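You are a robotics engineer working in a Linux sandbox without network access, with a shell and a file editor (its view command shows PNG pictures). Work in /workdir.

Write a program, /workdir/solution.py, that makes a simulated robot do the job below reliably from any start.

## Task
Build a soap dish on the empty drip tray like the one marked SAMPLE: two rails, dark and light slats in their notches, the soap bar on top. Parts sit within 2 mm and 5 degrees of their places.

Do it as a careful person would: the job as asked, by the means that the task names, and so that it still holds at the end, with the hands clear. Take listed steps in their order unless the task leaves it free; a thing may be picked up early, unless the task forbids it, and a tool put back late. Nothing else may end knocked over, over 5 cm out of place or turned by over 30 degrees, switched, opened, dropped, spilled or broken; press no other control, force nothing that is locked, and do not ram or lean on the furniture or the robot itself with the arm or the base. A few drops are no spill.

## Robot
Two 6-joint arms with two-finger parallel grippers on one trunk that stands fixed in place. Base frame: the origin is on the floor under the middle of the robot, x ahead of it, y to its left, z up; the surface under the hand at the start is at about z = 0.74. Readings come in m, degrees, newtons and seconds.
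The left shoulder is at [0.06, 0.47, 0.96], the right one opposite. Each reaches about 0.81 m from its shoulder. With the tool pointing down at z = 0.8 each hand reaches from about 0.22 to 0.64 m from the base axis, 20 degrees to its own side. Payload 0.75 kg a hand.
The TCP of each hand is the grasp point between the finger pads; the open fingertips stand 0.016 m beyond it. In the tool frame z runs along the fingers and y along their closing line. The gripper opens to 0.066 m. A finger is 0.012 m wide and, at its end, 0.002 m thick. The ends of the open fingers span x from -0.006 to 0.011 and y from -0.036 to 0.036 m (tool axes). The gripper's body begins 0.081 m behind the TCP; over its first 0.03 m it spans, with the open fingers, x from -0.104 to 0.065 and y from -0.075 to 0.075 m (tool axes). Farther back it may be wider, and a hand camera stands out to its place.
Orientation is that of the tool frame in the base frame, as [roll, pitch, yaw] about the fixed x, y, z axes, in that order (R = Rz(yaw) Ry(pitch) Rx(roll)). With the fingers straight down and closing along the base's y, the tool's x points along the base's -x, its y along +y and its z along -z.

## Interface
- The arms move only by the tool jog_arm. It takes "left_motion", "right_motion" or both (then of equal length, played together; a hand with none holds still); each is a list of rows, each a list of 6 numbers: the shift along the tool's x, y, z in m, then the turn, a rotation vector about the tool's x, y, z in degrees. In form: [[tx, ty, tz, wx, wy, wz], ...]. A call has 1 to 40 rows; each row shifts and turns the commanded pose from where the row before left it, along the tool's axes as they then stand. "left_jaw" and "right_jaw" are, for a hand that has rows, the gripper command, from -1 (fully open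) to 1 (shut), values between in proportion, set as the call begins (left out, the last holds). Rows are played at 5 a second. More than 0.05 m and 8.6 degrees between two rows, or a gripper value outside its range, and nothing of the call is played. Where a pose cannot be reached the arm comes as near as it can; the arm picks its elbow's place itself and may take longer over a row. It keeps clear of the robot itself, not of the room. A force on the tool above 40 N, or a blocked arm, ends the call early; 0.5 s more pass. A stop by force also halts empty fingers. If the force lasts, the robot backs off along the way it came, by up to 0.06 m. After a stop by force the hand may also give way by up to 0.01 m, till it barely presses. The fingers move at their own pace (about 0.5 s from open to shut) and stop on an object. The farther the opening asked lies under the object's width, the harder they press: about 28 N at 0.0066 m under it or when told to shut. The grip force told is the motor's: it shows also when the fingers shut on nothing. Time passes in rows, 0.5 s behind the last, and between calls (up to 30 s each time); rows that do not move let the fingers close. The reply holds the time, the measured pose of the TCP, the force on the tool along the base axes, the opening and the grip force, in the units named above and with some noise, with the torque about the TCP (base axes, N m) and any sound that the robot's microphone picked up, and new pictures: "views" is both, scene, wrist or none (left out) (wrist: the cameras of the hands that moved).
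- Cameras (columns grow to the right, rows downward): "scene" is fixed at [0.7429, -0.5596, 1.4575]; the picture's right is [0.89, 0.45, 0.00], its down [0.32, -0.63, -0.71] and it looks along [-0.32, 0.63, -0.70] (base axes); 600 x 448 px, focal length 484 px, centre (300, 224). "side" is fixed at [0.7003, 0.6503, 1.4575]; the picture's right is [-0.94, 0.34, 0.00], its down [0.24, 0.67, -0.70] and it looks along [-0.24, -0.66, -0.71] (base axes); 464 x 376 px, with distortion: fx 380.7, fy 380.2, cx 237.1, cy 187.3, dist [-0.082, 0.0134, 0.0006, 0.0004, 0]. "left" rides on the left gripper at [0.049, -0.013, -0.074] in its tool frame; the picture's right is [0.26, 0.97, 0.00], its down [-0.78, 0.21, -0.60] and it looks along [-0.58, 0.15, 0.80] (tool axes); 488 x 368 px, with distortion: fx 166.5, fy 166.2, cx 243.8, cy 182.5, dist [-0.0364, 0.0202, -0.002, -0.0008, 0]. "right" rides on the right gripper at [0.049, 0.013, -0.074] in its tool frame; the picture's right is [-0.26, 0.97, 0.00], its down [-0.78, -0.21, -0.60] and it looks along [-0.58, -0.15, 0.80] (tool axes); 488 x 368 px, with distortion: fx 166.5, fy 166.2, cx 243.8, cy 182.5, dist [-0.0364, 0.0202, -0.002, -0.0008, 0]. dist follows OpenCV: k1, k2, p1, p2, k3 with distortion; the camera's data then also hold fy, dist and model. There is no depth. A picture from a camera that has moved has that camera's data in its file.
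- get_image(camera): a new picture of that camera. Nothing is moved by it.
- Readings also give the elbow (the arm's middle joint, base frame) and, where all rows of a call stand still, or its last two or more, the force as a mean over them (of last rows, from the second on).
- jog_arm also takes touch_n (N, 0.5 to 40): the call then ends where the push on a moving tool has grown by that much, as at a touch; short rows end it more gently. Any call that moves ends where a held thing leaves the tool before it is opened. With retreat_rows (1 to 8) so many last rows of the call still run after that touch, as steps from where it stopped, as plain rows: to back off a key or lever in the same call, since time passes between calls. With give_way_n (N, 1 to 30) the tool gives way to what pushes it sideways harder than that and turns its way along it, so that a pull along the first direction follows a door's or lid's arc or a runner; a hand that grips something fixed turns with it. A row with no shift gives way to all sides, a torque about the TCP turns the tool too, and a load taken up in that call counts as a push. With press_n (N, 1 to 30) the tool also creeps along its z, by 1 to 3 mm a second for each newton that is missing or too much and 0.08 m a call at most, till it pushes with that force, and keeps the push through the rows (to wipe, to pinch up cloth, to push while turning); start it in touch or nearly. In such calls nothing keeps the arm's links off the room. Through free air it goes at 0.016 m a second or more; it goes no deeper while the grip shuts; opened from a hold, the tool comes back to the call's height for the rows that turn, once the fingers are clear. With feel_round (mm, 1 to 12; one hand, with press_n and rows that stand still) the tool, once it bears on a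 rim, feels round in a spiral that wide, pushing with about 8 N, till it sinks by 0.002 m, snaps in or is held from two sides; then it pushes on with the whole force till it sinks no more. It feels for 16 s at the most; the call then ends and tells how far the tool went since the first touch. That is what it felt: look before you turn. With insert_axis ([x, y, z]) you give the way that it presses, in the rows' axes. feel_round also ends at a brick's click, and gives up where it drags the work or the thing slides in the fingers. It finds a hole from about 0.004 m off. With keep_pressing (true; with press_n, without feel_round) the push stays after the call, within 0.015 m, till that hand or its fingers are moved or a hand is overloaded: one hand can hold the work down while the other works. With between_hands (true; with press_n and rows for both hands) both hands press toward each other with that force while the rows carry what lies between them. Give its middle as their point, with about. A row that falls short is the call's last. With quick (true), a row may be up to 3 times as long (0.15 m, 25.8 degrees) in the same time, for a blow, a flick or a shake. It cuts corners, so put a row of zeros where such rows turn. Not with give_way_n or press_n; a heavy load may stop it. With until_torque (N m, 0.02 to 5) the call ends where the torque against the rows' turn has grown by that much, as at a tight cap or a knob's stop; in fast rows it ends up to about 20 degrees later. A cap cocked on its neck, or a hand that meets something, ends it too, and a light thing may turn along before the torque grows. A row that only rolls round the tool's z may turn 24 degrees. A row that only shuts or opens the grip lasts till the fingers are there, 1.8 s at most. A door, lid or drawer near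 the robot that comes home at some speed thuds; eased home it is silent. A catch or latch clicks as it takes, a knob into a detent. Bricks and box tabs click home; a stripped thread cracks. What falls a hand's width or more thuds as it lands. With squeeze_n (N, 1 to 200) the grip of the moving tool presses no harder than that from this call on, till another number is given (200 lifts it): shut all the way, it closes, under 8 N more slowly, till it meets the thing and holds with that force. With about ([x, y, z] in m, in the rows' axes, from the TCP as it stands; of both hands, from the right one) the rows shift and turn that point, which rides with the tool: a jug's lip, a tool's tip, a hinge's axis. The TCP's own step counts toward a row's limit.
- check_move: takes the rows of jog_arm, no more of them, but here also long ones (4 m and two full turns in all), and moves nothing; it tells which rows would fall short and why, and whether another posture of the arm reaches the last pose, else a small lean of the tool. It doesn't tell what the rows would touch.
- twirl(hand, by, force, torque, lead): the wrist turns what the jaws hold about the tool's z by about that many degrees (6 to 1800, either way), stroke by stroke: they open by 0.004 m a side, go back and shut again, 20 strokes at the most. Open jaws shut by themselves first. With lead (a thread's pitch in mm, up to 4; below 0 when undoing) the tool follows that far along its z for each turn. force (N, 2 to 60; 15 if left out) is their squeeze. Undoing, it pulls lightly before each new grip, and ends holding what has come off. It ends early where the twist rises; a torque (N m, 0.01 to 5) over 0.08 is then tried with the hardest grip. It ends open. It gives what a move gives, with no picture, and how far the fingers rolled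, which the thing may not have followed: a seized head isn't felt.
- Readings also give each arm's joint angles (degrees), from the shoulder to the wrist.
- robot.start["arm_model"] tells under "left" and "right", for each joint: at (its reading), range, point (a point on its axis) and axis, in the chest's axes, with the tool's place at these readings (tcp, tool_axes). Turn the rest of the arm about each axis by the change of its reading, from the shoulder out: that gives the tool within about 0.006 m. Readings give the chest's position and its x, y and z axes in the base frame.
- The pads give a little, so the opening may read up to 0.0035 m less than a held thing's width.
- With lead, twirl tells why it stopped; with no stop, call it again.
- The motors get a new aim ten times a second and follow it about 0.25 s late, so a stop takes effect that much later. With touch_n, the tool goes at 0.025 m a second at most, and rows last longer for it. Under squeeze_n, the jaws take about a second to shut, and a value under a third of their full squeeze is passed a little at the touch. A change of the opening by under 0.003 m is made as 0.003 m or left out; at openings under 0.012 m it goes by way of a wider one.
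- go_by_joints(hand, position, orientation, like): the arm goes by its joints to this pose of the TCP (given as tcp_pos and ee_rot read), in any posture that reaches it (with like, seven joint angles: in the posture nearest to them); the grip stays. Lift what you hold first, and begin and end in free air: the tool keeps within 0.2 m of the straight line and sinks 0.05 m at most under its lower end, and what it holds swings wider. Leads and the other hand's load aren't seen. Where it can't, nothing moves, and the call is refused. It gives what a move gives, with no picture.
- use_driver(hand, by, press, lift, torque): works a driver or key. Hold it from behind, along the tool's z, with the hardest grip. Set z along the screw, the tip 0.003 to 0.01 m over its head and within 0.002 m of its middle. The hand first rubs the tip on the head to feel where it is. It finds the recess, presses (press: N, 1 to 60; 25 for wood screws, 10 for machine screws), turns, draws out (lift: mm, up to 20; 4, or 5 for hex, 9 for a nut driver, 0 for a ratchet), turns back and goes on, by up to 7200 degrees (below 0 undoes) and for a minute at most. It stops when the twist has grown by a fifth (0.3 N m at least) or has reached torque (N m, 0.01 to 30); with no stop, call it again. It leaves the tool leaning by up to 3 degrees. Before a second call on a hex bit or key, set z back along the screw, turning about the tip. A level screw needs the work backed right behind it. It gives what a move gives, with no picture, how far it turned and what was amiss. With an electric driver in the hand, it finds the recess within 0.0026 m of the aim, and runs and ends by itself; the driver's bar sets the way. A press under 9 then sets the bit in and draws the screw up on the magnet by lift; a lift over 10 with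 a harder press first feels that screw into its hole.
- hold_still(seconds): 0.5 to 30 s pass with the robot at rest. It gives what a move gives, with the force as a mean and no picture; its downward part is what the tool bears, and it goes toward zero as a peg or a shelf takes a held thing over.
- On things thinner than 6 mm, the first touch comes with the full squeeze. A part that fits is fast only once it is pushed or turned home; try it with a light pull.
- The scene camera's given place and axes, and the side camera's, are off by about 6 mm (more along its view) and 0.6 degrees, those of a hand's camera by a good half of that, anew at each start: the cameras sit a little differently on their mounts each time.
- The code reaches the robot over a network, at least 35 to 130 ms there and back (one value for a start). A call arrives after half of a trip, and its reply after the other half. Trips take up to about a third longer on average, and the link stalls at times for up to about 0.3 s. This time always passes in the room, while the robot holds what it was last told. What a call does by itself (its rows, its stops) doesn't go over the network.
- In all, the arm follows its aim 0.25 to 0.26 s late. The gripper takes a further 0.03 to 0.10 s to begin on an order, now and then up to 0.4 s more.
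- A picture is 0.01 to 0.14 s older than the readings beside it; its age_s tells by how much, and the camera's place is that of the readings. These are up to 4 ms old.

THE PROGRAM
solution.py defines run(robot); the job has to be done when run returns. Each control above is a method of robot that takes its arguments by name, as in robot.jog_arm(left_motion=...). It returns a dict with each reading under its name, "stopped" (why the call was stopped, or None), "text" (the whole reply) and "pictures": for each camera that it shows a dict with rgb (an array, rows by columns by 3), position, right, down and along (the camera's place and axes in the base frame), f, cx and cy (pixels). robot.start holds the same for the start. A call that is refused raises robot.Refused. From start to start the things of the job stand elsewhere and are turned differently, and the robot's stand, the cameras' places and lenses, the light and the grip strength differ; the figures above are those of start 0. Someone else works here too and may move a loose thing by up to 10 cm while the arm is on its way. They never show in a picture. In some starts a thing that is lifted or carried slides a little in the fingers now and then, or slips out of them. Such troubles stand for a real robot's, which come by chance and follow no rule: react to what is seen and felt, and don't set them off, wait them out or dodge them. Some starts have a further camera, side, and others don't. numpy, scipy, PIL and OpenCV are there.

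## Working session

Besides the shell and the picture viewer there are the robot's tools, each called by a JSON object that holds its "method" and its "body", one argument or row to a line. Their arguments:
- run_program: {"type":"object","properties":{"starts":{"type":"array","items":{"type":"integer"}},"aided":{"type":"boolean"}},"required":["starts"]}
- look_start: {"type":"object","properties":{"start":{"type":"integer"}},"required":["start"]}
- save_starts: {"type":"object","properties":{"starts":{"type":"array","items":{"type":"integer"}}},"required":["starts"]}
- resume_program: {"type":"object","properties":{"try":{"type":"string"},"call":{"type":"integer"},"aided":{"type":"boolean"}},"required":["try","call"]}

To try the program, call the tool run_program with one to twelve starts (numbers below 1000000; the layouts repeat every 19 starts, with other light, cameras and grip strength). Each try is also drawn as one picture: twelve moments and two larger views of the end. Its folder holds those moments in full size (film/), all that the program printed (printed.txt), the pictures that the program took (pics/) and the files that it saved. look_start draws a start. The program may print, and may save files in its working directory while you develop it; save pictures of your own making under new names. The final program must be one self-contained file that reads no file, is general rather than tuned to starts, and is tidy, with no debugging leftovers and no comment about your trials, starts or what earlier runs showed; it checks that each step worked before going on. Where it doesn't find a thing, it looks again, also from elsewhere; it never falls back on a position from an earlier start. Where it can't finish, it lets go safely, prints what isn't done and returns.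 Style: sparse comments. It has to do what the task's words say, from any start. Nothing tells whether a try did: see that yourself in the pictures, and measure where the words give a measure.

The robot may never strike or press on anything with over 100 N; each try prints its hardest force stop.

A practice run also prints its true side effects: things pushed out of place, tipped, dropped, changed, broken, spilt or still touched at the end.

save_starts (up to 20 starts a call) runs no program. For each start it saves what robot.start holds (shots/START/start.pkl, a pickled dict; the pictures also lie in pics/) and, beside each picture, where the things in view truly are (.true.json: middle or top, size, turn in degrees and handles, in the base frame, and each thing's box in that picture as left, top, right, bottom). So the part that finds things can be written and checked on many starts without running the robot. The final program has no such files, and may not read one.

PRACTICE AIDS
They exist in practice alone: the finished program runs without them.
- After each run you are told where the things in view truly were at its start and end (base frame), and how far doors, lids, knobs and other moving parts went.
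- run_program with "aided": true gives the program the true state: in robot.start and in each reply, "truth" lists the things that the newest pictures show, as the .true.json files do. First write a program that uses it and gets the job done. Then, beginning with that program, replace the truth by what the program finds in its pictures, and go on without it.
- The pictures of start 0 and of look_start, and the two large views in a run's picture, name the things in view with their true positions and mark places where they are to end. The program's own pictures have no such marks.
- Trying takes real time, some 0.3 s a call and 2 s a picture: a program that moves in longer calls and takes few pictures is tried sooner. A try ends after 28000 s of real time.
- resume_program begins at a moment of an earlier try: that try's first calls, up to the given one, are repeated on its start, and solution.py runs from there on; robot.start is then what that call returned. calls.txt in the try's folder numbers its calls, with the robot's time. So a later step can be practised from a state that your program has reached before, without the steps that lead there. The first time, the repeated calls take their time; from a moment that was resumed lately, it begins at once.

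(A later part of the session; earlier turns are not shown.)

```bash
cd /workdir; cat src/a_geom.py src/b_vis.py
```

```text
"""Builds the soap dish on the drip tray: two rails, five slats and the soap bar."""
from collections import Counter, namedtuple
from functools import cached_property
from itertools import product

import cv2
import numpy as np
from scipy.spatial.distance import cdist
from scipy.spatial.transform import Rotation

MM = 1e-3
DEG = np.pi / 180
TABLE = 0.74


# ---------------------------------------------------------------- poses

def rot(axis, angle):
    c, s = np.cos(angle), np.sin(angle)
    return np.array({"x": [[1, 0, 0], [0, c, -s], [0, s, c]], "y": [[c, 0, s], [0, 1, 0], [-s, 0, c]],
                     "z": [[c, -s, 0], [s, c, 0], [0, 0, 1]]}[axis])


def frame(R=np.eye(3), p=(0, 0, 0)):
    T = np.eye(4)
    T[:3, :3], T[:3, 3] = R, p
    return T


def shift(x=0.0, y=0.0, z=0.0):
    return frame(p=(x, y, z))


def turn(axis, angle):
    return frame(rot(axis, angle))


def inv(T):
    return frame(T[:3, :3].T, -T[:3, :3].T @ T[:3, 3])


def apply(T, points):
    return np.asarray(points) @ T[:3, :3].T + T[:3, 3]


def exp(v):
    return frame(cv2.Rodrigues(np.array(v[3:6], float))[0], v[:3])


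def log(T):
    return np.r_[T[:3, 3], Rotation.from_matrix(T[:3, :3]).as_rotvec()]


def exp_many(V):
    T = np.tile(np.eye(4), (len(V), 1, 1))
    T[:, :3, :3], T[:, :3, 3] = Rotation.from_rotvec(V[:, 3:]).as_matrix(), V[:, :3]
    return T


def on_table(x, y, yaw, height=0.0):
    return frame(rot("z", yaw), (x, y, TABLE + height))


def heading(T):
    return np.arctan2(T[1, 0], T[0, 0])


def wrap(angle, period=2 * np.pi):
    return (angle + period / 2) % period - period / 2


def spread(x, y, z, rx, ry, rz):
    """Standard deviations of a pose, from millimetres and degrees."""
    return np.r_[np.array([x, y, z]) * MM, np.array([rx, ry, rz]) * DEG]


# ---------------------------------------------------------------- shapes

class Shape:
    """A box with box-shaped cuts, centred on its origin, x along its length (given in mm)."""

    def __init__(self, size, cuts=(), spacing=3.5):
        self.half = np.array(size) * MM / 2
        cuts = np.clip(np.array(cuts, float).reshape(-1, 2, 3) * MM, -self.half, self.half)
        grid = [np.unique(np.r_[-self.half[a], self.half[a], cuts[:, :, a].ravel()]) for a in range(3)]
        mids = np.stack(np.meshgrid(*[(g[1:] + g[:-1]) / 2 for g in grid], indexing="ij"), -1)
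        solid = np.ones(mids.shape[:3], bool)
        for lo, hi in cuts:
            solid &= ~((mids > lo) & (mids < hi)).all(-1)
        self.boxes = np.array([[[grid[a][i[a] + k] for a in range(3)] for k in (0, 1)]
                               for i in np.argwhere(solid)])
        edges = []
        for a in range(3):
            b, c = (a + 1) % 3, (a + 2) % 3
            cells = np.pad(solid, 1).transpose(a, b, c)
            for j, k in np.ndindex(len(grid[b]), len(grid[c])):
                around = cells[:, j:j + 2, k:k + 2].reshape(-1, 4)
                code = around @ [1, 2, 4, 8] * (around.sum(1) % 2)
                breaks = np.flatnonzero(np.diff(code))
                for i0, i1 in zip(breaks[:-1], breaks[1:]):
                    if code[i1]:
                        edge = np.zeros((2, 3))
                        edge[:, a], edge[:, b], edge[:, c] = grid[a][[i0, i1]], grid[b][j], grid[c][k]
                        edges.append(edge)
        self.edges = np.array(edges)
        self.corners = self.half * (np.array(list(np.ndindex(2, 2, 2))) * 2 - 1)
        ticks = [np.linspace(-h, h, 2 * int(2 * h / spacing / MM + 0.5) + 1)[1::2] for h in self.half]
        skin = []
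        for a, axis in enumerate(np.eye(3)):
            points = np.array(list(product(*ticks[:a], grid[a], *ticks[a + 1:])))
            below, above = (np.pad(solid, 1)[tuple(map(np.searchsorted, grid, (points + k * axis).T))] for k in (-1e-5, 1e-5))
            skin.append(np.c_[points, np.outer(below * 1 - above, axis)][below != above])
        self.skin, self.outward = np.hsplit(np.vstack(skin), 2)


RAIL_OFFSET = 27 * MM
NOTCH_PITCH = 26 * MM
NOTCH_DEPTH = 5 * MM
GROOVE_DEPTH = 8 * MM
TRAY = Shape((148, 96, 16), [[(-64.8, low, 0.2), (64.8, high, 9)] for low, high in ((-32.7, -21.3), (-16.3, 16.3), (21.3, 32.7))])
SURROUND = Shape((175.4, 123.4, 7.4), [[(-74.7, -48.7, -9), (74.7, 48.7, 9)]])
RAIL = Shape((128, 10, 20), [[(26 * k - 6.1, -9, 5), (26 * k + 6.1, 9, 11)] for k in range(-2, 3)])
SLAT = Shape((88, 11, 18), [[(27 * k - 5.7, -9, -10), (27 * k + 5.7, 9, -4)] for k in (-1, 1)])
SOAP = Shape((78, 54, 24))
SHAPES = {"tray": TRAY, "surround": SURROUND, "rail": RAIL, "slat": SLAT, "dark": SLAT, "light": SLAT, "soap": SOAP}
FLOOR = TRAY.half[2] - GROOVE_DEPTH
SLAT_BOTTOM = FLOOR + 2 * RAIL.half[2] - 2 * NOTCH_DEPTH
Body = namedtuple("Body", "kind pose")
EMPTY_TRAY = [Body("tray", np.eye(4)), Body("surround", shift(z=-4.3 * MM))]


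def placed(bodies, pose):
    return [Body(kind, pose @ at) for kind, at in bodies]


def alone(kind, quarters=0):
    return [Body(kind, turn("x", quarters * np.pi / 2))]


def stages(pattern):
    """The places in the tray's frame, in the order of the work."""
    rails = [Body("rail", shift(0, k * RAIL_OFFSET, FLOOR + RAIL.half[2])) for k in (-1, 1)]
    slats = [Body(kind, shift((k - 2) * NOTCH_PITCH, 0, SLAT_BOTTOM + SLAT.half[2]) @ turn("z", np.pi / 2))
             for k, kind in enumerate(pattern)]
    return rails, slats, [Body("soap", shift(z=SLAT_BOTTOM + 2 * SLAT.half[2] + SOAP.half[2]))]


DISH = [EMPTY_TRAY[0], *(body for stage in stages(["slat"] * 5) for body in stage)]


# ---------------------------------------------------------------- arm kinematics

SIDE = {"left": 1.0, "right": -1.0}
ELBOW = np.array([0.0595, 0.0, 0.3])
UPPER, BEND = np.linalg.norm(ELBOW), np.arctan2(ELBOW[0], ELBOW[2])
FORE, TOOL = 0.3, 0.1998
Q_MIN = np.array([-20, -40, 20, -110, 12, -170]) * DEG
Q_MAX = np.array([110, 68.5, 160, 110, 120, 170]) * DEG


def shoulder(side):
    return np.array([0.06, 0.47 * side, 0.96])


def links(side, q):
    """The elbow, the wrist and the tool's pose at joint angles q."""
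    R = rot("z", -side * q[0]) @ rot("y", q[1])
    elbow = shoulder(side) + R @ ELBOW
    R = R @ rot("y", q[2])
    wrist = elbow + R[:, 2] * FORE
    R = R @ rot("z", -side * q[3]) @ rot("y", q[4]) @ rot("z", -side * q[5])
    return elbow, wrist, frame(R, wrist + R[:, 2] * TOOL)


def forward(side, q):
    return links(side, q)[2]


def solve(side, T):
    """Joint angles for a tool pose, with the elbow up; beyond the arm's length the elbow comes out straight."""
    w = T[:3, 3] - T[:3, 2] * TOOL - shoulder(side)
    c = np.clip((w @ w - UPPER ** 2 - FORE ** 2) / (2 * UPPER * FORE), -1, 1)
    b = np.arccos(c)
    waist = np.arctan2(w[1], w[0])
    lift = np.arctan2(np.hypot(w[0], w[1]), w[2]) - np.arctan2(FORE * np.sin(b), UPPER + FORE * c) - BEND
    M = (rot("z", waist) @ rot("y", lift + b + BEND)).T @ T[:3, :3]
    return np.array([-side * waist, lift, b + BEND, -side * np.arctan2(M[1, 2], M[0, 2]),
                     np.arccos(np.clip(M[2, 2], -1, 1)), -side * np.arctan2(M[2, 1], -M[2, 0])])


# ---------------------------------------------------------------- vision

# Tones: brightness, red over green and green over blue, as logarithms and against the table.
TONES = {"tray": (-0.1, -0.4, -0.38), "surround": (0.3, -0.22, -0.27), "rail": (-0.07, 0.05, 0.03), "slat": (-0.2, 0, -0.1),
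         "dark": (-0.58, 0.045, -0.14), "light": (0.28, -0.07, -0.065), "soap": (0.26, -0.36, -0.17)}
TONE_DOUBT = np.array([0.3, 0.06, 0.08])
TO_TONE = np.array([[1 / 3, 1, 0], [1 / 3, -1, 1], [1 / 3, 0, -1]], np.float32)
TABLE_POINTS = np.array(list(product(np.arange(0.28, 0.8, 0.015), np.arange(-0.28, 0.33, 0.015), [TABLE])))
Fit = namedtuple("Fit", "pose agree information")
Edges = namedtuple("Edges", "points ways steps owners")


class View:
    """One picture. `pose` (camera to base) starts as given and is refined by whoever knows better."""

    def __init__(self, picture):
        u, _, vt = np.linalg.svd(np.array([picture["right"], picture["down"], picture["along"]]).T)
        self.given = frame(u @ vt, picture["position"])
        self.pose = self.given
        self.rgb = np.asarray(picture["rgb"])
        self.size = np.array(self.rgb.shape[1::-1])
        self.f = np.array([picture["f"], picture.get("fy", picture["f"])])
        self.c = np.array([picture["cx"], picture["cy"]])
        self.k = np.array(picture.get("dist", np.zeros(5)), float)
        self.image = self.rgb.astype(np.float32)
        self.blocked = np.zeros(self.rgb.shape[:2], np.uint8)
        self.tensors = {}

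    def pixels(self, P):
        """Projects points given in the camera's frame."""
        z = np.maximum(P[..., 2], 1e-3)
        x, y, k = P[..., 0] / z, P[..., 1] / z, self.k
        r = np.minimum(x * x + y * y, 4.0)
        g = 1 + r * (k[0] + r * (k[1] + r * k[4]))
        return np.stack([x * g + 2 * k[2] * x * y + k[3] * (r + 2 * x * x),
                         y * g + k[2] * (r + 2 * y * y) + 2 * k[3] * x * y], -1) * self.f + self.c

    def project(self, points):
        return self.pixels(apply(inv(self.pose), points))

    def index(self, uv):
        i = np.clip(np.rint(uv), 0, self.size - 1).astype(int)
        return i[..., 1], i[..., 0]

    def shows(self, uv):
        return ((uv > 3) & (uv < self.size - 4)).all(-1) & (self.blocked[self.index(uv)] == 0)

    def block(self, points, margin=3):
        """Marks the convex hull of points (camera frame) as hidden behind the robot."""
        points = points[points[:, 2] > 2 * MM]
        if len(points) > 2:
            hull = cv2.convexHull(np.clip(self.pixels(points), -3000, 3000).astype(np.int32))
            cv2.fillConvexPoly(self.blocked, hull, 1)
            cv2.polylines(self.blocked, [hull], True, 1, 2 * margin + 1)

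    @cached_property
    def tone(self):
        tone = np.log(cv2.GaussianBlur(self.image, (0, 0), 0.8) + 8) @ TO_TONE
        uv = self.project(TABLE_POINTS)
        seen = self.shows(uv)
        tone -= np.median(tone[self.index(uv[seen])] if seen.any() else tone.reshape(-1, 3), axis=0)
        small, ground = tone[::4, ::4], 0
        for width in ((0.3, 0.04, 0.07), (0.15, 0.03, 0.05)):
            weight = np.exp(-0.5 * (((small - ground) / width) ** 2).sum(2))[..., None]
            ground = cv2.GaussianBlur(small * weight, (0, 0), 6) / (cv2.GaussianBlur(weight, (0, 0), 6)[..., None] + 1e-3)
        return tone - cv2.resize(ground, tuple(self.size)).astype(np.float32)

    @cached_property
    def teal(self):
        return np.clip((-self.tone @ [0, 1, 0.5] - 0.3) / 0.16, 0, 1)

    @cached_property
    def blue(self):
        return cv2.dilate(np.uint8((self.tone[..., 2] < -0.3) & (self.tone[..., 0] > -0.9)), np.ones((3, 3))) > 0

    @cached_property
    def wooden(self):
        """From 0 to 1: pixels that may belong to a rail or a slat."""
        bright, red, green = np.moveaxis(self.tone, 2, 0)
        apart = np.sqrt(np.where(bright < 0, bright / 0.42, bright / 0.2) ** 2 + (red / 0.08) ** 2 + (green / 0.15) ** 2)
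        return np.clip(1.6 * apart - 0.6, 0, 1) * np.clip((red + 0.5 * green + 0.24) / 0.08, 0, 1)

    @cached_property
    def soapy(self):
        _, red, green = np.moveaxis(cv2.blur(self.tone, (3, 3)), 2, 0)
        stripes = np.clip((-red - 0.12) / 0.12, 0, 1) * np.clip((green + 0.32) / 0.08, 0, 1)
        return cv2.morphologyEx(stripes, cv2.MORPH_CLOSE, np.ones((7, 7), np.uint8))

    def likeness(self, tone, width):
        """From 0 to 1, for each pixel."""
        return np.exp(-0.5 * (np.maximum(abs(self.tone - tone) / width - 0.5, 0) ** 2).sum(2)).astype(np.float32)

    def along(self, points, poses):
        """Projects points that ride along each of the poses."""
        T = inv(self.pose) @ poses
        return self.pixels(points @ np.swapaxes(T[:, :3, :3], 1, 2) + T[:, None, :3, 3])

    def cover(self, image, points, poses):
        """For each pose, the mean of the image over those points that are in sight."""
        uv = self.along(points, poses)
        seen = self.shows(uv)
        return (image[self.index(uv)] * seen).sum(1) / np.maximum(seen.sum(1), 0.6 * len(points) + 1e-6)

    def edginess(self, uv, normal, blur):
        """From -1 to 1: how much the picture at uv looks like an edge with that normal."""
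        if blur not in self.tensors:
            soft = cv2.GaussianBlur(np.sqrt(self.image + 4) * 16, (0, 0), blur)
            gx, gy = (cv2.Sobel(soft, -1, *d) * (blur / 8) for d in ((1, 0), (0, 1)))
            self.tensors[blur] = np.stack([(gx * gx).sum(2), (gx * gy).sum(2), (gy * gy).sum(2)], -1)
        J = self.tensors[blur][self.index(uv)]
        nx, ny = normal[..., 0], normal[..., 1]
        square = J[..., 0] * nx * nx + 2 * J[..., 1] * nx * ny + J[..., 2] * ny * ny
        across, along = np.sqrt(np.abs(square)), np.sqrt(np.abs(J[..., 0] + J[..., 2] - square))
        return (across - along) / (across + along + 3.0) * self.shows(uv)

    def find_edges(self, uv, normal, steps, reach):
        """For each point, the edges along its normal: their offsets, and how well (0 to 1) they suit the expected step."""
        s = np.arange(-reach - 2.25, reach + 2.26, 0.5)
        along = np.arange(-2.0, 2.1)[:, None] * (normal[:, ::-1] * [1, -1])[:, None, None]
        grid = (uv[:, None, None] + s[:, None, None] * normal[:, None, None] + along).astype(np.float32)
        profile = cv2.remap(self.image, grid.reshape(len(uv), -1, 2), None, cv2.INTER_CUBIC, borderMode=cv2.BORDER_REPLICATE)
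        profile = np.maximum(profile.reshape(len(uv), len(s), 5, 3).mean(2), 0)
        g = np.linalg.norm(profile[:, 3:] - profile[:, :-3], axis=2)
        a, b, c = g[:, 1:-3], g[:, 2:-2], g[:, 3:-1]
        offsets = s[3:-4] + 0.25 + np.clip(0.25 * (a - c) / np.minimum(a - 2 * b + c, -1e-6), -0.25, 0.25)
        contrast = b * 8 / np.sqrt((profile[:, 5:-2] + profile[:, 2:-5]).mean(2) / 2 + 4)
        tone = np.log(profile + 8) @ TO_TONE / TONE_DOUBT
        size = (steps ** 2).sum(1, keepdims=True)
        lack = np.maximum(0.5 * size - ((tone[:, 7:] - tone[:, :-7]) * steps[:, None]).sum(2), 0)
        suits = np.exp(-0.5 * lack ** 2 / (1 + size + (0.15 * size) ** 2))
        return offsets, ((b >= a) & (b > c)) * np.clip((contrast - 2) / 8, 0, 1) * suits


def unit(vectors):
    return vectors / (np.linalg.norm(vectors, axis=-1, keepdims=True) + 1e-12)


def cast(eye, targets, bodies):
    """How far beyond each target the ray from the eye first meets a body, and the tone that it should show there."""
    rays = unit(targets - eye)
    depth, tone = np.full(len(rays), 9.0), np.zeros((len(rays), 3))
    for kind, pose in bodies:
        start, ways = apply(inv(pose), eye), rays @ pose[:3, :3] + 1e-12
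        hull = (SHAPES[kind].corners[[0, -1]] - start) / ways[:, None]
        which = np.flatnonzero(hull.min(1).max(1) < hull.max(1).min(1))
        t = (SHAPES[kind].boxes - start) / ways[which, None, None]
        enter = t.min(2)
        near = np.where((enter.max(2) < t.max(2).min(2)) & (enter.max(2) > 0), enter.max(2), 9.0)
        first = np.arange(len(which)), near.argmin(1)
        nearer = near[first] < depth[which]
        shade = 0.6 * (abs(pose[2, :3])[enter[first].argmax(1)] - 1)
        depth[which[nearer]], tone[which[nearer]] = near[first][nearer], TONES[kind] + np.outer(shade[nearer], (1, 0, 0))
    return depth - np.linalg.norm(targets - eye, axis=1), tone


def in_sight(view, points, bodies):
    keep = view.shows(view.project(points))
    keep[keep] = cast(view.pose[:3, 3], points[keep], bodies)[0] > -0.3 * MM
    return keep


def normals(view, T, points, ways):
    """Pixels and picture normals of edge points; T, or a stack of them, leads into the camera's frame."""
    R, p = np.swapaxes(T[..., :3, :3], -1, -2), T[..., None, :3, 3]
    uv = view.pixels(points @ R + p)
    return uv, unit(view.pixels((points + ways * 1e-4) @ R + p) - uv)[..., ::-1] * [-1, 1]


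def edge_points(view, edges, T, spacing):
    """Points along edges, evenly spaced in the picture, with their directions and their edges' numbers."""
    ends = apply(T, edges)
    depth = np.maximum(ends[..., 2], 5 * MM)
    length = np.linalg.norm(np.diff(ends[..., :2] / depth[..., None], axis=1)[:, 0], axis=1) * view.f[0]
    count = np.clip(length / spacing, length > 3.5, 60).astype(int) * (ends[..., 2].min(1) > 5 * MM)
    which = np.repeat(np.arange(len(edges)), count)
    u = (np.arange(len(which)) - np.repeat(np.cumsum(count) - count, count) + 0.5) / count[which]
    u = u * depth[which, 0] / (u * depth[which, 0] + (1 - u) * depth[which, 1])
    span = edges[which, 1] - edges[which, 0]
    return edges[which, 0] + u[:, None] * span, unit(span), which


def visible(view, model, pose, others=(), spacing=4):
    """The edges of a model (bodies in the frame of the pose) that the view shows, with the step in tone across them."""
    bodies, eye = [*placed(model, pose), *others], view.pose[:3, 3]
    edges = [apply(at, SHAPES[kind].edges) for kind, at in model]
    points, ways, which = edge_points(view, np.concatenate(edges), inv(view.pose) @ pose, spacing)
    keep = in_sight(view, apply(pose, points), bodies)
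    points, ways, owners = points[keep], ways[keep], np.repeat(range(len(edges)), list(map(len, edges)))[which[keep]]
    spots = apply(pose, points)
    aside = unit(np.cross(spots - eye, ways @ pose[:3, :3].T)) * np.linalg.norm(spots - eye, axis=1)[:, None] * 0.3 / view.f[0]
    steps = 0
    for sign in (-1, 1):
        beyond, tone = cast(eye, spots + sign * aside, bodies)
        shadow = np.minimum(beyond, spots[:, 2] - TABLE + 3 * MM)
        steps = steps + sign * (tone - np.outer((shadow > 2 * MM) & (shadow < 26 * MM), (0.2, 0, 0))) / TONE_DOUBT
    return Edges(points, ways, steps, owners)


def edge_merit(view, edges, poses, blur):
    return view.edginess(*normals(view, inv(view.pose) @ poses, *edges[:2]), blur).sum(1) / max(len(edges.points), 15)


def climb(merit, pose, sigma, pivot, tries):
    """Random search with shrinking steps; sigma is the pose's spread in the axes of pose @ pivot."""
    rng = np.random.default_rng(0)
    pool = np.zeros((1, 6))
    for scale, blur, count in ((1.0, 2.5, tries), (0.3, 2.0, tries // 2), (0.12, 1.2, tries // 3), (0.05, 1.2, tries // 3)):
        steps = np.vstack([pool, pool[np.arange(count) % len(pool)] + rng.normal(size=(count, 6)) * sigma * scale])
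        poses = pose @ pivot @ exp_many(steps) @ inv(pivot)
        order = np.argsort(0.004 * ((steps / sigma) ** 2).sum(1) - merit(poses, blur))
        pool = steps[order[:12]]
    return poses[order[0]]


def seeds(J, offsets, suits, x, sigma, reach):
    """Those of many random steps that bring the most edge points near fitting edges."""
    ticks = np.arange(-reach, reach + 0.1, 0.25)
    table = (suits[..., None] * np.exp(-0.5 * ((ticks - offsets[..., None]) / max(reach / 6, 0.8)) ** 2)).max(1)
    table[:, [0, -1]] = 0
    scatter = np.linalg.cholesky(np.linalg.inv(12 * J.T @ J / len(J) / reach ** 2 + np.diag(sigma ** -2.0)))
    steps = np.random.default_rng(0).normal(size=(4000, 6)) @ scatter.T
    merit = table[np.arange(len(J)), np.clip((steps @ J.T + reach) * 4 + 0.5, 0, len(ticks) - 1).astype(int)].mean(1)
    return steps[np.argsort(0.003 * (((x + steps) / sigma) ** 2).sum(1) - merit)[:30]]


def fit_edges(view, edges_at, pose, sigma, pivot=np.eye(4), prior=None, reach=5, count=1):
    """Fits edges to a fraction of a pixel, from up to `reach` pixels off; sigma counts in the axes of prior @ pivot.

    Of `count` bodies, all but the first may also slide a little by themselves."""
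    prior = pose if prior is None else prior
    x, slides = log(inv(prior @ pivot) @ pose @ pivot), np.zeros(2 * count - 2)
    stiffness = np.diag(np.r_[sigma, np.full(len(slides), 0.6 * MM)] ** -2.0)

    def at(x):
        return prior @ pivot @ exp(x) @ inv(pivot)

    for wide in (reach, 2, 2):
        points, ways, steps, owners = edges_at(at(x))
        if len(points) < 6:
            return Fit(at(x), 0.0, np.zeros((6, 6)))
        uv, normal = normals(view, inv(view.pose) @ at(x), points, ways)
        nudged = [at(x + d) for d in np.eye(6) * 1e-5] + [at(x) @ shift(x=1e-5), at(x) @ shift(y=1e-5)]
        J = np.stack([((view.project(apply(T, points)) - uv) * normal).sum(1) / 1e-5 for T in nudged], 1)
        J = np.hstack([J[:, :6], *(J[:, 6:] * (owners == k)[:, None] for k in range(1, count))])
        offsets, suits = view.find_edges(uv, normal, steps, wide)
        order = np.argsort(-suits, axis=1)[:, :wide]
        offsets, suits = (np.take_along_axis(a, order, 1) for a in (offsets, suits))
        gap = uv[:, None] - uv
        across = abs((gap * normal).sum(2))
        clear = np.where(((across > 0.3) & (across < 2.5) & ((gap ** 2).sum(2) < 16)).any(1), 0.3, 1.0)
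        moves = np.r_[np.zeros(6), slides][None]
        if wide > 2:
            moves = np.vstack([moves, np.pad(seeds(J[:, :6], offsets, suits, x, sigma, wide), ((0, 0), (0, len(slides))))])
        for width in (1.5, 1.2, 1.0, 0.8, 0.7, 0.6, 0.5, 0.5)[-8 if wide > 2 else -4:]:
            miss = offsets - (moves @ J.T)[..., None]
            near = suits / (1 + (miss / width) ** 2)
            which = np.arange(len(J)), near.argmax(2)
            weight = clear * near.max(2) ** 2 / (suits[which] + 1e-9)
            matrices = J.T * weight[:, None] @ J + stiffness
            moves = np.linalg.solve(matrices, ((weight * offsets[which]) @ J - stiffness[:, :6] @ x)[..., None])[..., 0]
        best = (near.max(2) @ clear - (((x + moves[:, :6]) / sigma) ** 2).sum(1)).argmax()
        x, slides = x + moves[best, :6], moves[best, 6:]
    expected = clear * np.clip(np.linalg.norm(steps, axis=1) / 1.5, 0.15, 1)
    agree = expected @ ((abs(miss[best]) < 0.8) & (suits > 0.3)).any(1) / max(expected.sum(), 8)
    return Fit(at(x), agree, np.linalg.inv(np.linalg.inv(matrices[best])[:6, :6]) - stiffness[:6, :6])


def align(view, model, pose, sigma, others=(), pivot=np.eye(4), prior=None, reach=5):
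    return fit_edges(view, lambda at: visible(view, model, at, others), pose, sigma, pivot, prior, reach, len(model))


# One finger in the tool's frame, y counted from its pad: three sharp edges and three convex lumps.
FINGER_EDGES = MM * np.array([[(10.08, 0.19, 16.63), (2.48, 0.0, 16.3)], [(-1.62, 0.26, 15.05), (-22.83, 6.08, -44.0)],
                              [(8.79, 2.62, 15.85), (13.79, 12.41, -8.2)]])
FINGER_LUMPS = [MM * np.array(lump) for lump in (
    [(10, 0, 16.6), (9, 2.6, 16), (-1, 0, 16), (-1, 2.6, 16), (-27, 7, -55), (-27, 26, -55), (20, 5, -38), (20, 25, -38)],
    [(x, y, z) for x, z in ((20, -37), (25.5, -40), (28, -46), (27, -55), (20, -60)) for y in (6, 28)],
    [(x, y, z) for x in (-25, 0, 21) for y in (7, 20, 36) for z in (-56, -68)])]


def both_fingers(points, gap):
    one = points + [0, gap / 2, 0]
    return np.concatenate([one, one * [1, -1, 1]])


def block_fingers(view, mount, gap):
    view.block(apply(inv(mount), MM * np.array(list(product((-25, 0, 22), range(-75, 76, 15), [-73.7])))))
    for lump in FINGER_LUMPS:
        for points in np.split(both_fingers(lump, gap), 2):
            view.block(apply(inv(mount), points))


def find_mount(view, mount, gap):
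    """Where the hand camera truly sits on the tool, from the outline of the open fingers, and how well they fit."""
    tool = view.pose @ inv(mount)
    points, ways, _ = edge_points(view, both_fingers(FINGER_EDGES, gap), inv(mount), 3)
    edges, sigma = Edges(points, ways, np.zeros_like(points), None), spread(4.5, 4.5, 4.5, 0.2, 0.2, 0.2)
    rough = climb(lambda poses, blur: edge_merit(view, edges, poses, blur), tool, sigma, mount, 4000)
    fit = fit_edges(view, lambda at: edges, rough, sigma, mount, tool, 3)
    return inv(fit.pose) @ view.pose, fit.agree
```

```bash
cd /workdir; cat src/c_arm.py src/d_plan.py src/e_find.py
```

```text
# ---------------------------------------------------------------- hands

class Trouble(Exception):
    """A step did not work out."""


OPEN = 66 * MM
# The readings' errors: six joint offsets, then the shift and turn of the arm's base against the tray.
ERROR_SPREAD = np.r_[np.array([1.0, 0.3, 0.3, 2.5, 1.5, 3.0]) * DEG, np.array([15, 15, 2]) * MM, 1.0 * DEG]
ERROR_DRIFT = np.r_[np.array([0.02, 0.02, 0.02, 0.08, 0.08, 0.08]) * DEG, np.array([0.3, 0.3, 0.15]) * MM, 0.01 * DEG]
# How far each joint's command has to lead it: against gravity, and against friction in the way that it goes.
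SAG = np.array([0.0, -1.1, 0.35, 0.0, -0.45, 0.0]) * DEG
FRICTION = np.array([0.13, 1.3, 0.38, 0.12, 0.16, 0.15]) * DEG
REVERSAL = np.array([0.02, 0.08, 0.15, 0.05, 0.1, 0.1]) * DEG


def reachable(q):
    return bool((q >= Q_MIN).all() and (q <= Q_MAX).all())


def between(a, b, share):
    """The pose that far along the straight way from a to b."""
    return a @ exp(log(inv(a) @ b) * share)


class Hand:
    """One arm, moved in true poses: the errors of its readings are learnt from pictures of the tray."""

    def __init__(self, robot, name):
        self.robot, self.name, self.side = robot, name, SIDE[name]
        self.error, self.doubt = np.zeros(10), np.diag(ERROR_SPREAD ** 2)
        self.take(robot.start)
        self.aim = self.learnt_at = self.read
        self.mount = inv(self.read) @ View(robot.start["pictures"][name]).given
        self.trim, self.way = np.zeros((2, 6)), np.ones(6, int)
        self.load = self.hold = None

    def take(self, reply):
        reading = {key[len(self.name) + 1:]: value for key, value in reply.items() if key.startswith(self.name)}
        self.read = frame(Rotation.from_euler("xyz", reading["ee_rot"], degrees=True).as_matrix(), reading["tcp_pos"])
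        self.q = solve(self.side, self.read)
        self.gap = reading["finger_gap"]
        self.force = np.array(reading.get("mean force", reading["ft_force"]))

    def base(self, error):
        return shift(*shoulder(self.side)) @ frame(rot("z", error[9]), error[6:9]) @ shift(*-shoulder(self.side))

    def pose_at(self, q, error=None):
        error = self.error if error is None else error
        return self.base(error) @ forward(self.side, q + error[:6])

    @property
    def pose(self):
        return self.pose_at(self.q)

    def joints(self, pose):
        q = solve(self.side, inv(self.base(self.error)) @ pose) - self.error[:6]
        return np.r_[q[:5], wrap(q[5])]

    def play(self, aims, opening=None, rest=1, step=0.04, **options):
        """Leads the commanded pose through aims, given as the arm reads them."""
        rows = []
        for aim in aims:
            way = log(inv(self.aim) @ aim)
            count = int(max(np.linalg.norm(way[:3]) / step, np.linalg.norm(way[3:]) / (8.4 * DEG))) + 1
            stops = [between(self.aim, aim, k / count) for k in range(count + 1)]
            rows += [(log(inv(a) @ b) / [1, 1, 1, DEG, DEG, DEG]).tolist() for a, b in zip(stops, stops[1:])]
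            self.aim = aim
        rows += [[0.0] * 6] * rest
        if opening is not None:
            options[self.name + "_jaw"] = float(np.clip(1 - 2 * opening / OPEN, -1, 1))
        for k in range(0, len(rows), 40):
            reply = self.robot.jog_arm(**{self.name + "_motion": rows[k:k + 40]}, **options)
            self.take(reply)
            if reply["stopped"] or "short by" in reply["text"]:
                self.aim = self.read
                raise Trouble(f"the {self.name} arm was stopped: {reply['stopped'] or reply['text'][:300]}")
        return reply

    def follow(self, path, opening=None, rest=1):
        """Moves through joint angles, each joint led by its friction in the way that it goes."""
        way, furthest, aims = np.where(path[0] > self.q, 1, -1), self.q, []
        for q in [self.q, *path]:
            way = np.where((q - furthest) * way < -REVERSAL, -way, way)
            furthest = np.maximum(furthest * way, q * way) * way
            aims.append(forward(self.side, q + self.lag(q, way)))
        self.play(aims, opening, rest)
        self.way = way

    def lag(self, q, way):
        return SAG + FRICTION * way + self.trim[(way + 1) // 2, range(6)]

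    def go(self, *poses, opening=None, step=4 * MM, rest=1):
        """Moves straight from pose to pose; one that lies inside a thing presses on it."""
        path = []
        for start, pose in zip((self.pose, *poses), poses):
            way = log(inv(start) @ pose)
            count = int(max(np.linalg.norm(way[:3]) / step, np.linalg.norm(way[3:]) / (5 * DEG))) + 1
            path += [self.joints(between(start, pose, k / count)) for k in range(1, count + 1)]
        self.follow(path, opening, rest)

    def settle(self, pose, within=None, tries=5, step=4 * MM):
        """Goes to a pose in free air, again till it is within these distances along the tool's level axes."""
        for _ in range(tries):
            self.go(pose, step=step)
            miss = self.joints(pose) - self.q
            self.trim += np.clip(miss, -DEG, DEG) * np.where([self.way < 0, self.way > 0], 0.35, 0.1)
            level = turn("z", np.arctan2(-pose[0, 1], pose[1, 1]))
            if within is None or (abs(apply(inv(level), self.pose[:3, 3] - pose[:3, 3])) < np.array(within) * MM).all():
                break

    def ease(self):
        """Takes the push out of the arm, so that friction holds it when the fingers open."""
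        self.play([forward(self.side, self.q + 0.85 * self.lag(self.q, self.way) + 0.15 * self.lag(self.q, -self.way))])

    def grip(self, opening, rest=3, **options):
        self.play([], opening, rest, **options)

    def holds(self):
        self.grip(0, rest=3)
        return self.gap > 4 * MM

    def look(self):
        return self.place(View(self.play([], views="wrist")["pictures"][self.name]))

    def place(self, view):
        view.pose = self.pose @ self.mount
        view.blocked[:] = 0
        block_fingers(view, self.mount, self.gap)
        return view

    def learn(self, view, fit, truth, slack):
        """A Kalman update from a fitted thing whose pose is known but for the slack; returns how it shifts the view."""
        seen = self.mount @ inv(view.pose) @ fit.pose
        noise = 2 * np.linalg.inv(fit.information + np.eye(6)) + np.diag(slack ** 2)
        moved = np.linalg.norm(log(inv(self.learnt_at) @ self.read) / spread(40, 40, 40, 15, 15, 25))
        doubt, error, self.learnt_at = self.doubt + np.diag((ERROR_DRIFT * (1 + moved)) ** 2), self.error, self.read

        def miss(error):
            return log(inv(self.pose_at(self.q, error) @ seen) @ truth)

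        for _ in range(3):
            J = np.stack([(miss(error + d) - miss(error)) / 1e-6 for d in np.eye(10) * 1e-6], 1)
            gain = doubt @ J.T @ np.linalg.inv(J @ doubt @ J.T + noise)
            error = self.error - gain @ (miss(error) + J @ (self.error - error))
        self.error, self.doubt = error, (np.eye(10) - gain @ J) @ doubt
        return self.pose @ self.mount @ inv(view.pose)


# ---------------------------------------------------------------- room for the hand

def cloud(corners, spacing):
    """Points on the lines between all the corners of a convex lump (mm)."""
    corners = np.array(corners, float)
    points = np.concatenate([np.linspace(a, b, int(np.linalg.norm(b - a) / spacing) + 2)
                             for k, a in enumerate(corners) for b in corners[:k]])
    return points[np.unique(np.round(points / spacing), axis=0, return_index=True)[1]] * MM


def brick(xs, ys, zs):
    return [(x, y, z) for x in xs for y in ys for z in zs]


FINGER = np.concatenate([MM * np.array(brick((-1, 10), (0, 2.6), (16.5,))), cloud(FINGER_LUMPS[0] / MM, 7),
                         cloud(brick((-25, 27), (7, 36), (-68, -45)), 18)])
PALM = np.concatenate([cloud(brick((-25, 25), (-75, 75), (-111, -81)), 20), cloud(brick((35, 65), (-25, 25), (-95, -65)), 20),
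                       cloud(brick((-30, 30), (-35, 35), (-215, -111)), 30),
                       cloud([(x, y, z) for y in (-22, 22) for x, z in ((-103, -95), (-63, -113), (-112, -117))], 12)])
TIP = np.array([4.5, 0, 16.5]) * MM
Box = namedtuple("Box", "half pose")
STAND = [Box(np.array([0.3, 0.7, 0.03]), shift(-0.11, 0, 0.81)), Box(np.array([0.1, 0.06, 0.5]), shift(-0.02, 0, 1.2)),
         *(Box(np.array([0.1, 0.1, 0.1]), shift(0.06, y, 0.92)) for y in (-0.47, 0.47))]


def hand_points(opening):
    return np.concatenate([both_fingers(FINGER, opening), PALM])


def clearance(points, poses, boxes):
    """The least distance between the boxes and points that ride along the poses."""
    points = np.concatenate([apply(pose, points) for pose in poses])
    least = 1.0
    for half, pose in boxes:
        out = np.maximum(abs((points - pose[:3, 3]) @ pose[:3, :3]) - half, 0)
        least = min(least, np.sqrt((out * out).sum(1).min()))
    return least


def raised(pose, height):
    return shift(z=height) @ pose


def facing(way, lean):
    """The tool's axes, leaning toward a heading with the hand camera ahead."""
    return turn("z", way) @ turn("y", -lean) @ turn("x", np.pi)


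def grasp(along, height, lean, roll=0.0):
    """The tool in a part's frame, the fingertips that far along it and that far above its middle."""
    return shift(along, 0, height) @ turn("x", roll) @ facing(0, lean) @ shift(*-TIP)


def squared(hold):
    """The nearest grasp that has the pads flat on the part's sides."""
    return grasp(*apply(hold, TIP)[::2], np.arctan2(hold[0, 2], -hold[2, 2]))


def tipped(shape, roll):
    """Tips a part over its lower long edge."""
    edge = shape.half * [0, -np.sign(roll), -1]
    return shift(*edge) @ turn("x", roll) @ shift(*-edge)


def roll_of(pose):
    return np.arctan2(pose[2, 1], pose[2, 2])


def levelled(pose):
    return pose @ turn("x", -roll_of(pose))


def ends(pose):
    return pose, pose @ turn("z", np.pi)


def nearer_end(pose, like):
    return max(ends(pose), key=lambda end: end[:3, 0] @ like[:3, 0])


def swing(side, start, goal, laps):
    """Poses that take the wrist round the shoulder and turn the tool about the vertical."""
    ends, leans = [], []
    for pose in (start, goal):
        w = pose[:3, 3] - pose[:3, 2] * TOOL - shoulder(side)
        yaw = np.arctan2(pose[1, 1], pose[0, 1])
        ends.append(np.array([np.hypot(w[0], w[1]), np.arctan2(w[1], w[0]), w[2], yaw]))
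        leans.append(turn("z", -yaw) @ frame(pose[:3, :3]))
    change = ends[1] - ends[0]
    change[3] = wrap(change[3]) + 2 * np.pi * laps
    bend = np.linalg.norm(log(inv(leans[0]) @ leans[1])[3:])
    count = int(max((abs(change) / [0.035, 4 * DEG, 0.035, 7.5 * DEG]).max(), bend / (6 * DEG))) + 2
    poses = []
    for share in np.arange(1, count + 1) / count:
        radius, azimuth, z, yaw = ends[0] + change * share
        wrist = shoulder(side) + [radius * np.cos(azimuth), radius * np.sin(azimuth), z]
        poses.append(shift(*wrist) @ turn("z", yaw) @ between(*leans, share) @ shift(z=TOOL))
    return poses


def column(pose, height):
    count = int(abs(height) / 0.025) + 1
    return [raised(pose, height * k / count) for k in range(count + 1)]


def route(hand, goal, points, boxes):
    """Joint angles along the lowest clear way to the goal: up, round and down."""
    start = hand.pose
    for level in TABLE + np.array([0.062, 0.08, 0.1, 0.13, 0.17, 0.22]):
        up, down = (column(pose, max(level - pose[2, 3], 0)) for pose in (start, goal))
        for laps in (0, 1, -1):
            across = swing(hand.side, up[-1], down[-1], laps)
            path = np.array([hand.joints(pose) for pose in up[1:] + across + down[-2::-1]])
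            low, high = np.minimum(Q_MIN, hand.q) - DEG, np.maximum(Q_MAX, hand.q) + DEG
            if (path >= low).all() and (path <= high).all() and abs(np.diff(path, axis=0)).max() < 30 * DEG:
                if clearance(points, across, boxes) > 14 * MM:
                    return path
    up, down = (column(pose, max(TABLE + 0.24 - pose[2, 3], 0)) for pose in (start, goal))
    up, down = ([q for q in map(hand.joints, poses) if q[2] > Q_MIN[2] - DEG] for poses in (up, down))
    count = int(abs(down[-1] - up[-1]).max() / (4 * DEG)) + 2
    across = np.linspace(up[-1], down[-1], count)
    if clearance(points, [hand.pose_at(q) for q in across], boxes) < 14 * MM:
        raise Trouble(f"the {hand.name} arm has no clear way")
    return np.array(up[1:] + list(across[1:]) + down[-2::-1])


# ---------------------------------------------------------------- finding things

CELL = 3 * MM
GRID = np.stack(np.meshgrid(np.arange(0.2, 0.98, CELL), np.arange(-0.48, 0.46, CELL), indexing="ij"), -1)
SAMPLE_BLOCK = 32 * MM
# What adds up to the tones on and round a part: the table, its own tone, its ends, its flanks, its shadow, the shadow's side.
SHADING = np.array([(0, 0, 0), (0, 0, 0), (-0.57, 0.06, 0.08), (-0.52, 0.055, 0.08), (-0.45, 0, -0.01), (0, 0, 0)])
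SHADING_DOUBT = np.array([0.05, 0.08, 0.2, 0.17, 0.15, 0.17])
CHANNELS = np.array([1, 0.22, 0.33])
FLAT = spread(2, 1.5, 0.02, 0.02, 0.02, 1.5)
CAMERA_DOUBT = spread(0.4, 0.4, 1.5, 0.3, 0.3, 0.2)
Sighting = namedtuple("Sighting", "merit kind pose")


def outline(half_x, half_y, z, count=8):
    """Points round a level rectangle."""
    u = np.arange(count) * 2 / count - 1
    ring = np.concatenate([np.c_[u, -np.ones(count)], np.c_[np.ones(count), u]])
    return np.c_[np.vstack([ring, -ring]) * [half_x, half_y], np.full(4 * count, z)]


def lattice(half, counts):
    return np.array(list(product(*(np.linspace(-h, h, n) for h, n in zip(half, counts)))))


def from_above(view, image, height):
    uv = view.project(np.dstack([GRID, np.full(GRID.shape[:2], TABLE + height)]))
    return (image[view.index(uv)] * view.shows(uv)).astype(np.float32)


def peaks(top, half, rim, count):
    """Level poses at which a map of the table fills a rectangle, and not the rim (from, to) round it."""
    span = np.arange(-36, 37) * CELL
    x, y = np.meshgrid(span, span, indexing="ij")
    yaws, maps = np.arange(0, 180, 7.5) * DEG, []
    for yaw in yaws:
        out = np.maximum(abs(x * np.cos(yaw) + y * np.sin(yaw)) - half[0], abs(y * np.cos(yaw) - x * np.sin(yaw)) - half[1])
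        inner, outer = out <= 0, (out > rim[0]) & (out < rim[1])
        maps.append(cv2.filter2D(top, -1, inner / inner.sum() - outer / outer.sum()))
    best, which = np.max(maps, 0), np.argmax(maps, 0)
    cells = np.argwhere((best >= cv2.dilate(best, np.ones((11, 11)))) & (best > 0.2))
    cells = sorted(map(tuple, cells), key=lambda cell: -best[cell])[:count]
    return [on_table(*GRID[cell], yaws[which[cell]]) for cell in cells]


def fit_tray(view, model, guess, sigma, others=(), pivot=np.eye(4)):
    """The pose of a model that begins with a tray, by the tray's colour and then by edges."""
    teal, rng = view.teal ** 3, np.random.default_rng(0)
    own, rest = (rng.permutation(points[in_sight(view, apply(guess, points), [*placed(model, guess), *others])])[:400]
                 for points in (TRAY.skin, np.vstack([apply(at, SHAPES[kind].skin) for kind, at in model[1:]])))
    rough = climb(lambda poses, _: 2 * (view.cover(teal, own, poses) - view.cover(teal, rest, poses)), guess, sigma, pivot, 1500)
    return align(view, model, rough, np.minimum(2 * sigma, spread(5, 5, 5, 3, 3, 3)), others, reach=7)


def find_tray(view):
    """The empty tray's pose on the table, as a fit."""
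    fits = [fit_tray(view, EMPTY_TRAY, raised(pose, TRAY.half[2]), spread(6, 6, 0.02, 0.02, 0.02, 4))
            for pose in peaks(from_above(view, view.teal, 2 * TRAY.half[2]), TRAY.half, (18 * MM, 30 * MM), 3)]
    return max(fits, key=lambda fit: fit.agree, default=None)


def level_axes(pose):
    return frame(pose[:3, :3].T @ rot("z", heading(pose)))


def template(view, kind, pose, others=()):
    """Judges poses near this one by how much of the picture there the shaded part and its shadow explain."""
    shape, axes = SHAPES[kind], level_axes(pose)
    half = shape.half @ abs(axes[:3, :3])
    ground = lattice(half[:2] + 15 * MM, ((half[:2] + 15 * MM) / (2 * MM)).astype(int) + 1)
    shadow = np.exp(-np.linalg.norm(np.maximum(abs(ground) - half[:2], 0), axis=1) / (8 * MM))
    points = np.vstack([shape.skin, apply(axes, np.c_[ground, np.full(len(ground), -half[2])])])
    outward = np.vstack([shape.outward @ axes[:3, :3], np.tile((0, 0, 1), (len(ground), 1))])
    own, side = np.arange(len(points)) < len(shape.skin), np.clip(points @ axes[:3, 1] / half[1], -1, 1)
    shadow = np.r_[np.zeros(len(shape.skin)), shadow]
    X = np.c_[np.ones(len(points)), own, abs(outward[:, :2]), shadow, shadow * side]
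    area = (outward * unit((apply(inv(pose), view.pose[:3, 3]) - points) @ axes[:3, :3])).sum(1)
    keep = area > 0.05
    keep[keep] = cast(view.pose[:3, 3], apply(pose, points[keep]), [Body(kind, pose), *others])[0] > -0.3 * MM
    points, area, uv = points[keep], area[keep], view.project(apply(pose, points[keep]))
    blur = np.exp(-cdist(uv, uv, "sqeuclidean") / 4.5) * area
    some = np.random.default_rng(0).permutation(len(points))[:320]
    points, root = points[some], np.sqrt(area[some] / area[some].sum())[:, None]
    X = (blur @ X[keep] / blur.sum(1, keepdims=True))[some] * root
    expected = (X @ SHADING + np.outer(X[:, 1], TONES[kind])) / CHANNELS
    freedom = X @ np.linalg.inv(np.linalg.cholesky(X.T @ X + np.diag(8e-4 / SHADING_DOUBT ** 2))).T
    energy = (expected ** 2).sum(1)

    def merit(poses, _=None):
        uv = view.along(points, poses)
        index = view.index(uv)
        seen = view.shows(uv) & ~view.blue[index]
        found = view.tone[index] * (root / CHANNELS) * seen[..., None]
        miss, unknown = found - expected * seen[..., None], 0.4 * ~seen @ energy + 0.002
        left = (miss ** 2).sum((1, 2)) - ((freedom.T @ miss) ** 2).sum((1, 2))
        return 0.5 * np.log((np.minimum((found ** 2).sum((1, 2)), 1.6 * seen @ energy) + unknown) / (left + unknown))
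    return merit


def sight(view, kind, guess, sigma, others=(), tries=400):
    """Settles a rough pose on the part that the view shows there; sigma counts along the table."""
    pivot, merit = level_axes(guess), template(view, kind, guess, others)
    pose = climb(merit, guess, sigma, pivot, tries)
    FEAT[:] = [0, merit(pose[None])[0], 0]
    if merit(pose[None])[0] < 0.2:
        return Sighting(0.0, kind, pose)
    merit = template(view, kind, pose, others)
    pose = climb(merit, pose, FLAT, pivot, 120)
    fit = align(view, alone(kind), pose, FLAT, others, pivot, reach=2)
    FEAT[:] = [fit.agree, merit(pose[None])[0], 0]
    return Sighting(fit.agree * np.sqrt(max(merit(pose[None])[0], 0)), kind, fit.pose)


FEAT = []


def locate(view, model, guess, sigma, others=(), pivot=np.eye(4), tries=1200):
    """Fits a part near a guess by its edges alone."""
    edges = visible(view, model, guess, others)
    rough = climb(lambda poses, blur: edge_merit(view, edges, poses, blur), guess, sigma, pivot, tries)
    fits = [align(view, model, start, sigma, others, pivot, guess, reach) for start, reach in ((guess, 10), (rough, 4))]
    return max(fits, key=lambda fit: fit.agree)


def fit_views(views, model, guess, sigma, others=(), tries=0):
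    """Fits a part in several views together, after a search of so many tries; sigma counts along the table."""
    pivot = level_axes(guess)
    if tries:
        edges = [visible(view, model, guess, others) for view in views]
        guess = climb(lambda poses, blur: np.mean([edge_merit(v, e, poses, blur) for v, e in zip(views, edges)], axis=0),
                      guess, sigma, pivot, tries)
    fits = [align(view, model, guess, np.minimum(sigma, spread(2, 2, 2, 4, 2, 2)), others, pivot, reach=4) for view in views]
    weights = [np.linalg.inv(np.linalg.inv(fit.information + np.eye(6)) + np.diag(CAMERA_DOUBT ** 2)) for fit in fits]
    pull = sum(weight @ log(inv(guess @ pivot) @ fit.pose @ pivot) for weight, fit in zip(weights, fits))
    step = np.linalg.solve(sum(weights) + np.diag(sigma ** -2.0), pull)
    return Fit(guess @ pivot @ exp(step) @ inv(pivot), np.mean([fit.agree for fit in fits]), sum(weights))


def lying(shape, x, y, yaw, quarters=0):
    """A part on the table, rolled over by so many quarter turns."""
    return on_table(x, y, yaw, shape.half[2 - quarters % 2]) @ turn("x", quarters * np.pi / 2)


def find_parts(view, region, postures=(0,)):
    """All that looks like a rail, a slat or a soap bar on that region of the table."""
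    found = []
    for kinds, thing, half, rim, count in ((("rail", "dark", "light"), view.wooden, (0.04, 0.005), (0.013, 0.025), 12),
                                           (("soap",), view.soapy, SOAP.half, (0.012, 0.024), 2)):
        for rough, kind, quarters in product(peaks(from_above(view, thing, 0.012) * region, half, rim, count), kinds, postures):
            if kind != "soap" or not quarters:
                sigma = spread(18 if kind == "rail" else 8, 5, 0.02, 0.02, 0.02, 5)
                found.append(sight(view, kind, lying(SHAPES[kind], *rough[:2, 3], heading(rough), quarters), sigma))
                FOUND.append((*found[-1], *FEAT))
    return found


FOUND = []


def find_sample(view):
    """The sample's tray, found by the soap bar that lies high on it."""
    top, found = DISH[-1].pose, []
    height = SAMPLE_BLOCK + TRAY.half[2] + top[2, 3]
    for rough in peaks(from_above(view, view.soapy, height), SOAP.half, (0.012, 0.024), 3):
        tray = raised(rough, height) @ inv(top)
        if view.cover(view.teal, outline(*(TRAY.half[:2] - 5 * MM), TRAY.half[2]), tray[None])[0] > 0.08:
            fit = fit_tray(view, DISH, tray, spread(8, 8, 0.02, 0.02, 0.02, 10))
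            teal = TRAY.skin[in_sight(view, apply(fit.pose, TRAY.skin), placed(DISH, fit.pose))]
            found.append(Sighting(fit.agree * view.cover(view.teal, teal, fit.pose[None])[0], "sample", fit.pose))
    return max(found, key=lambda s: s.merit, default=None)


def slat_tones(view, sample):
    """For each of the sample's slats, the brightness of the ends that show beside the soap."""
    ends = list(product(np.array([-40, -36, -32, 32, 36, 40]) * MM, (-2 * MM, 0, 2 * MM), [SLAT.half[2]]))
    spots = [apply(sample @ pose, ends) for kind, pose in DISH if kind == "slat"]
    return [list(view.tone[view.index(view.project(p[in_sight(view, p, placed(DISH, sample))]))][:, 0]) for p in spots]


def find_bottles(view):
    """Upright poses of the tall brown bottles that stand near the work."""
    brown = view.likeness((-1.1, 0.29, 0.13), (0.3, 0.09, 0.2))
    column = cv2.blur(np.mean([from_above(view, brown, z) for z in np.arange(5, 70, 10) * MM], axis=0), (11, 11))
    cells = np.argwhere((column >= cv2.dilate(column, np.ones((31, 31)))) & (column > 0.42))
    return [Sighting(column[i, j], "bottle", on_table(*GRID[i, j], 0, 0.05)) for i, j in cells]
```

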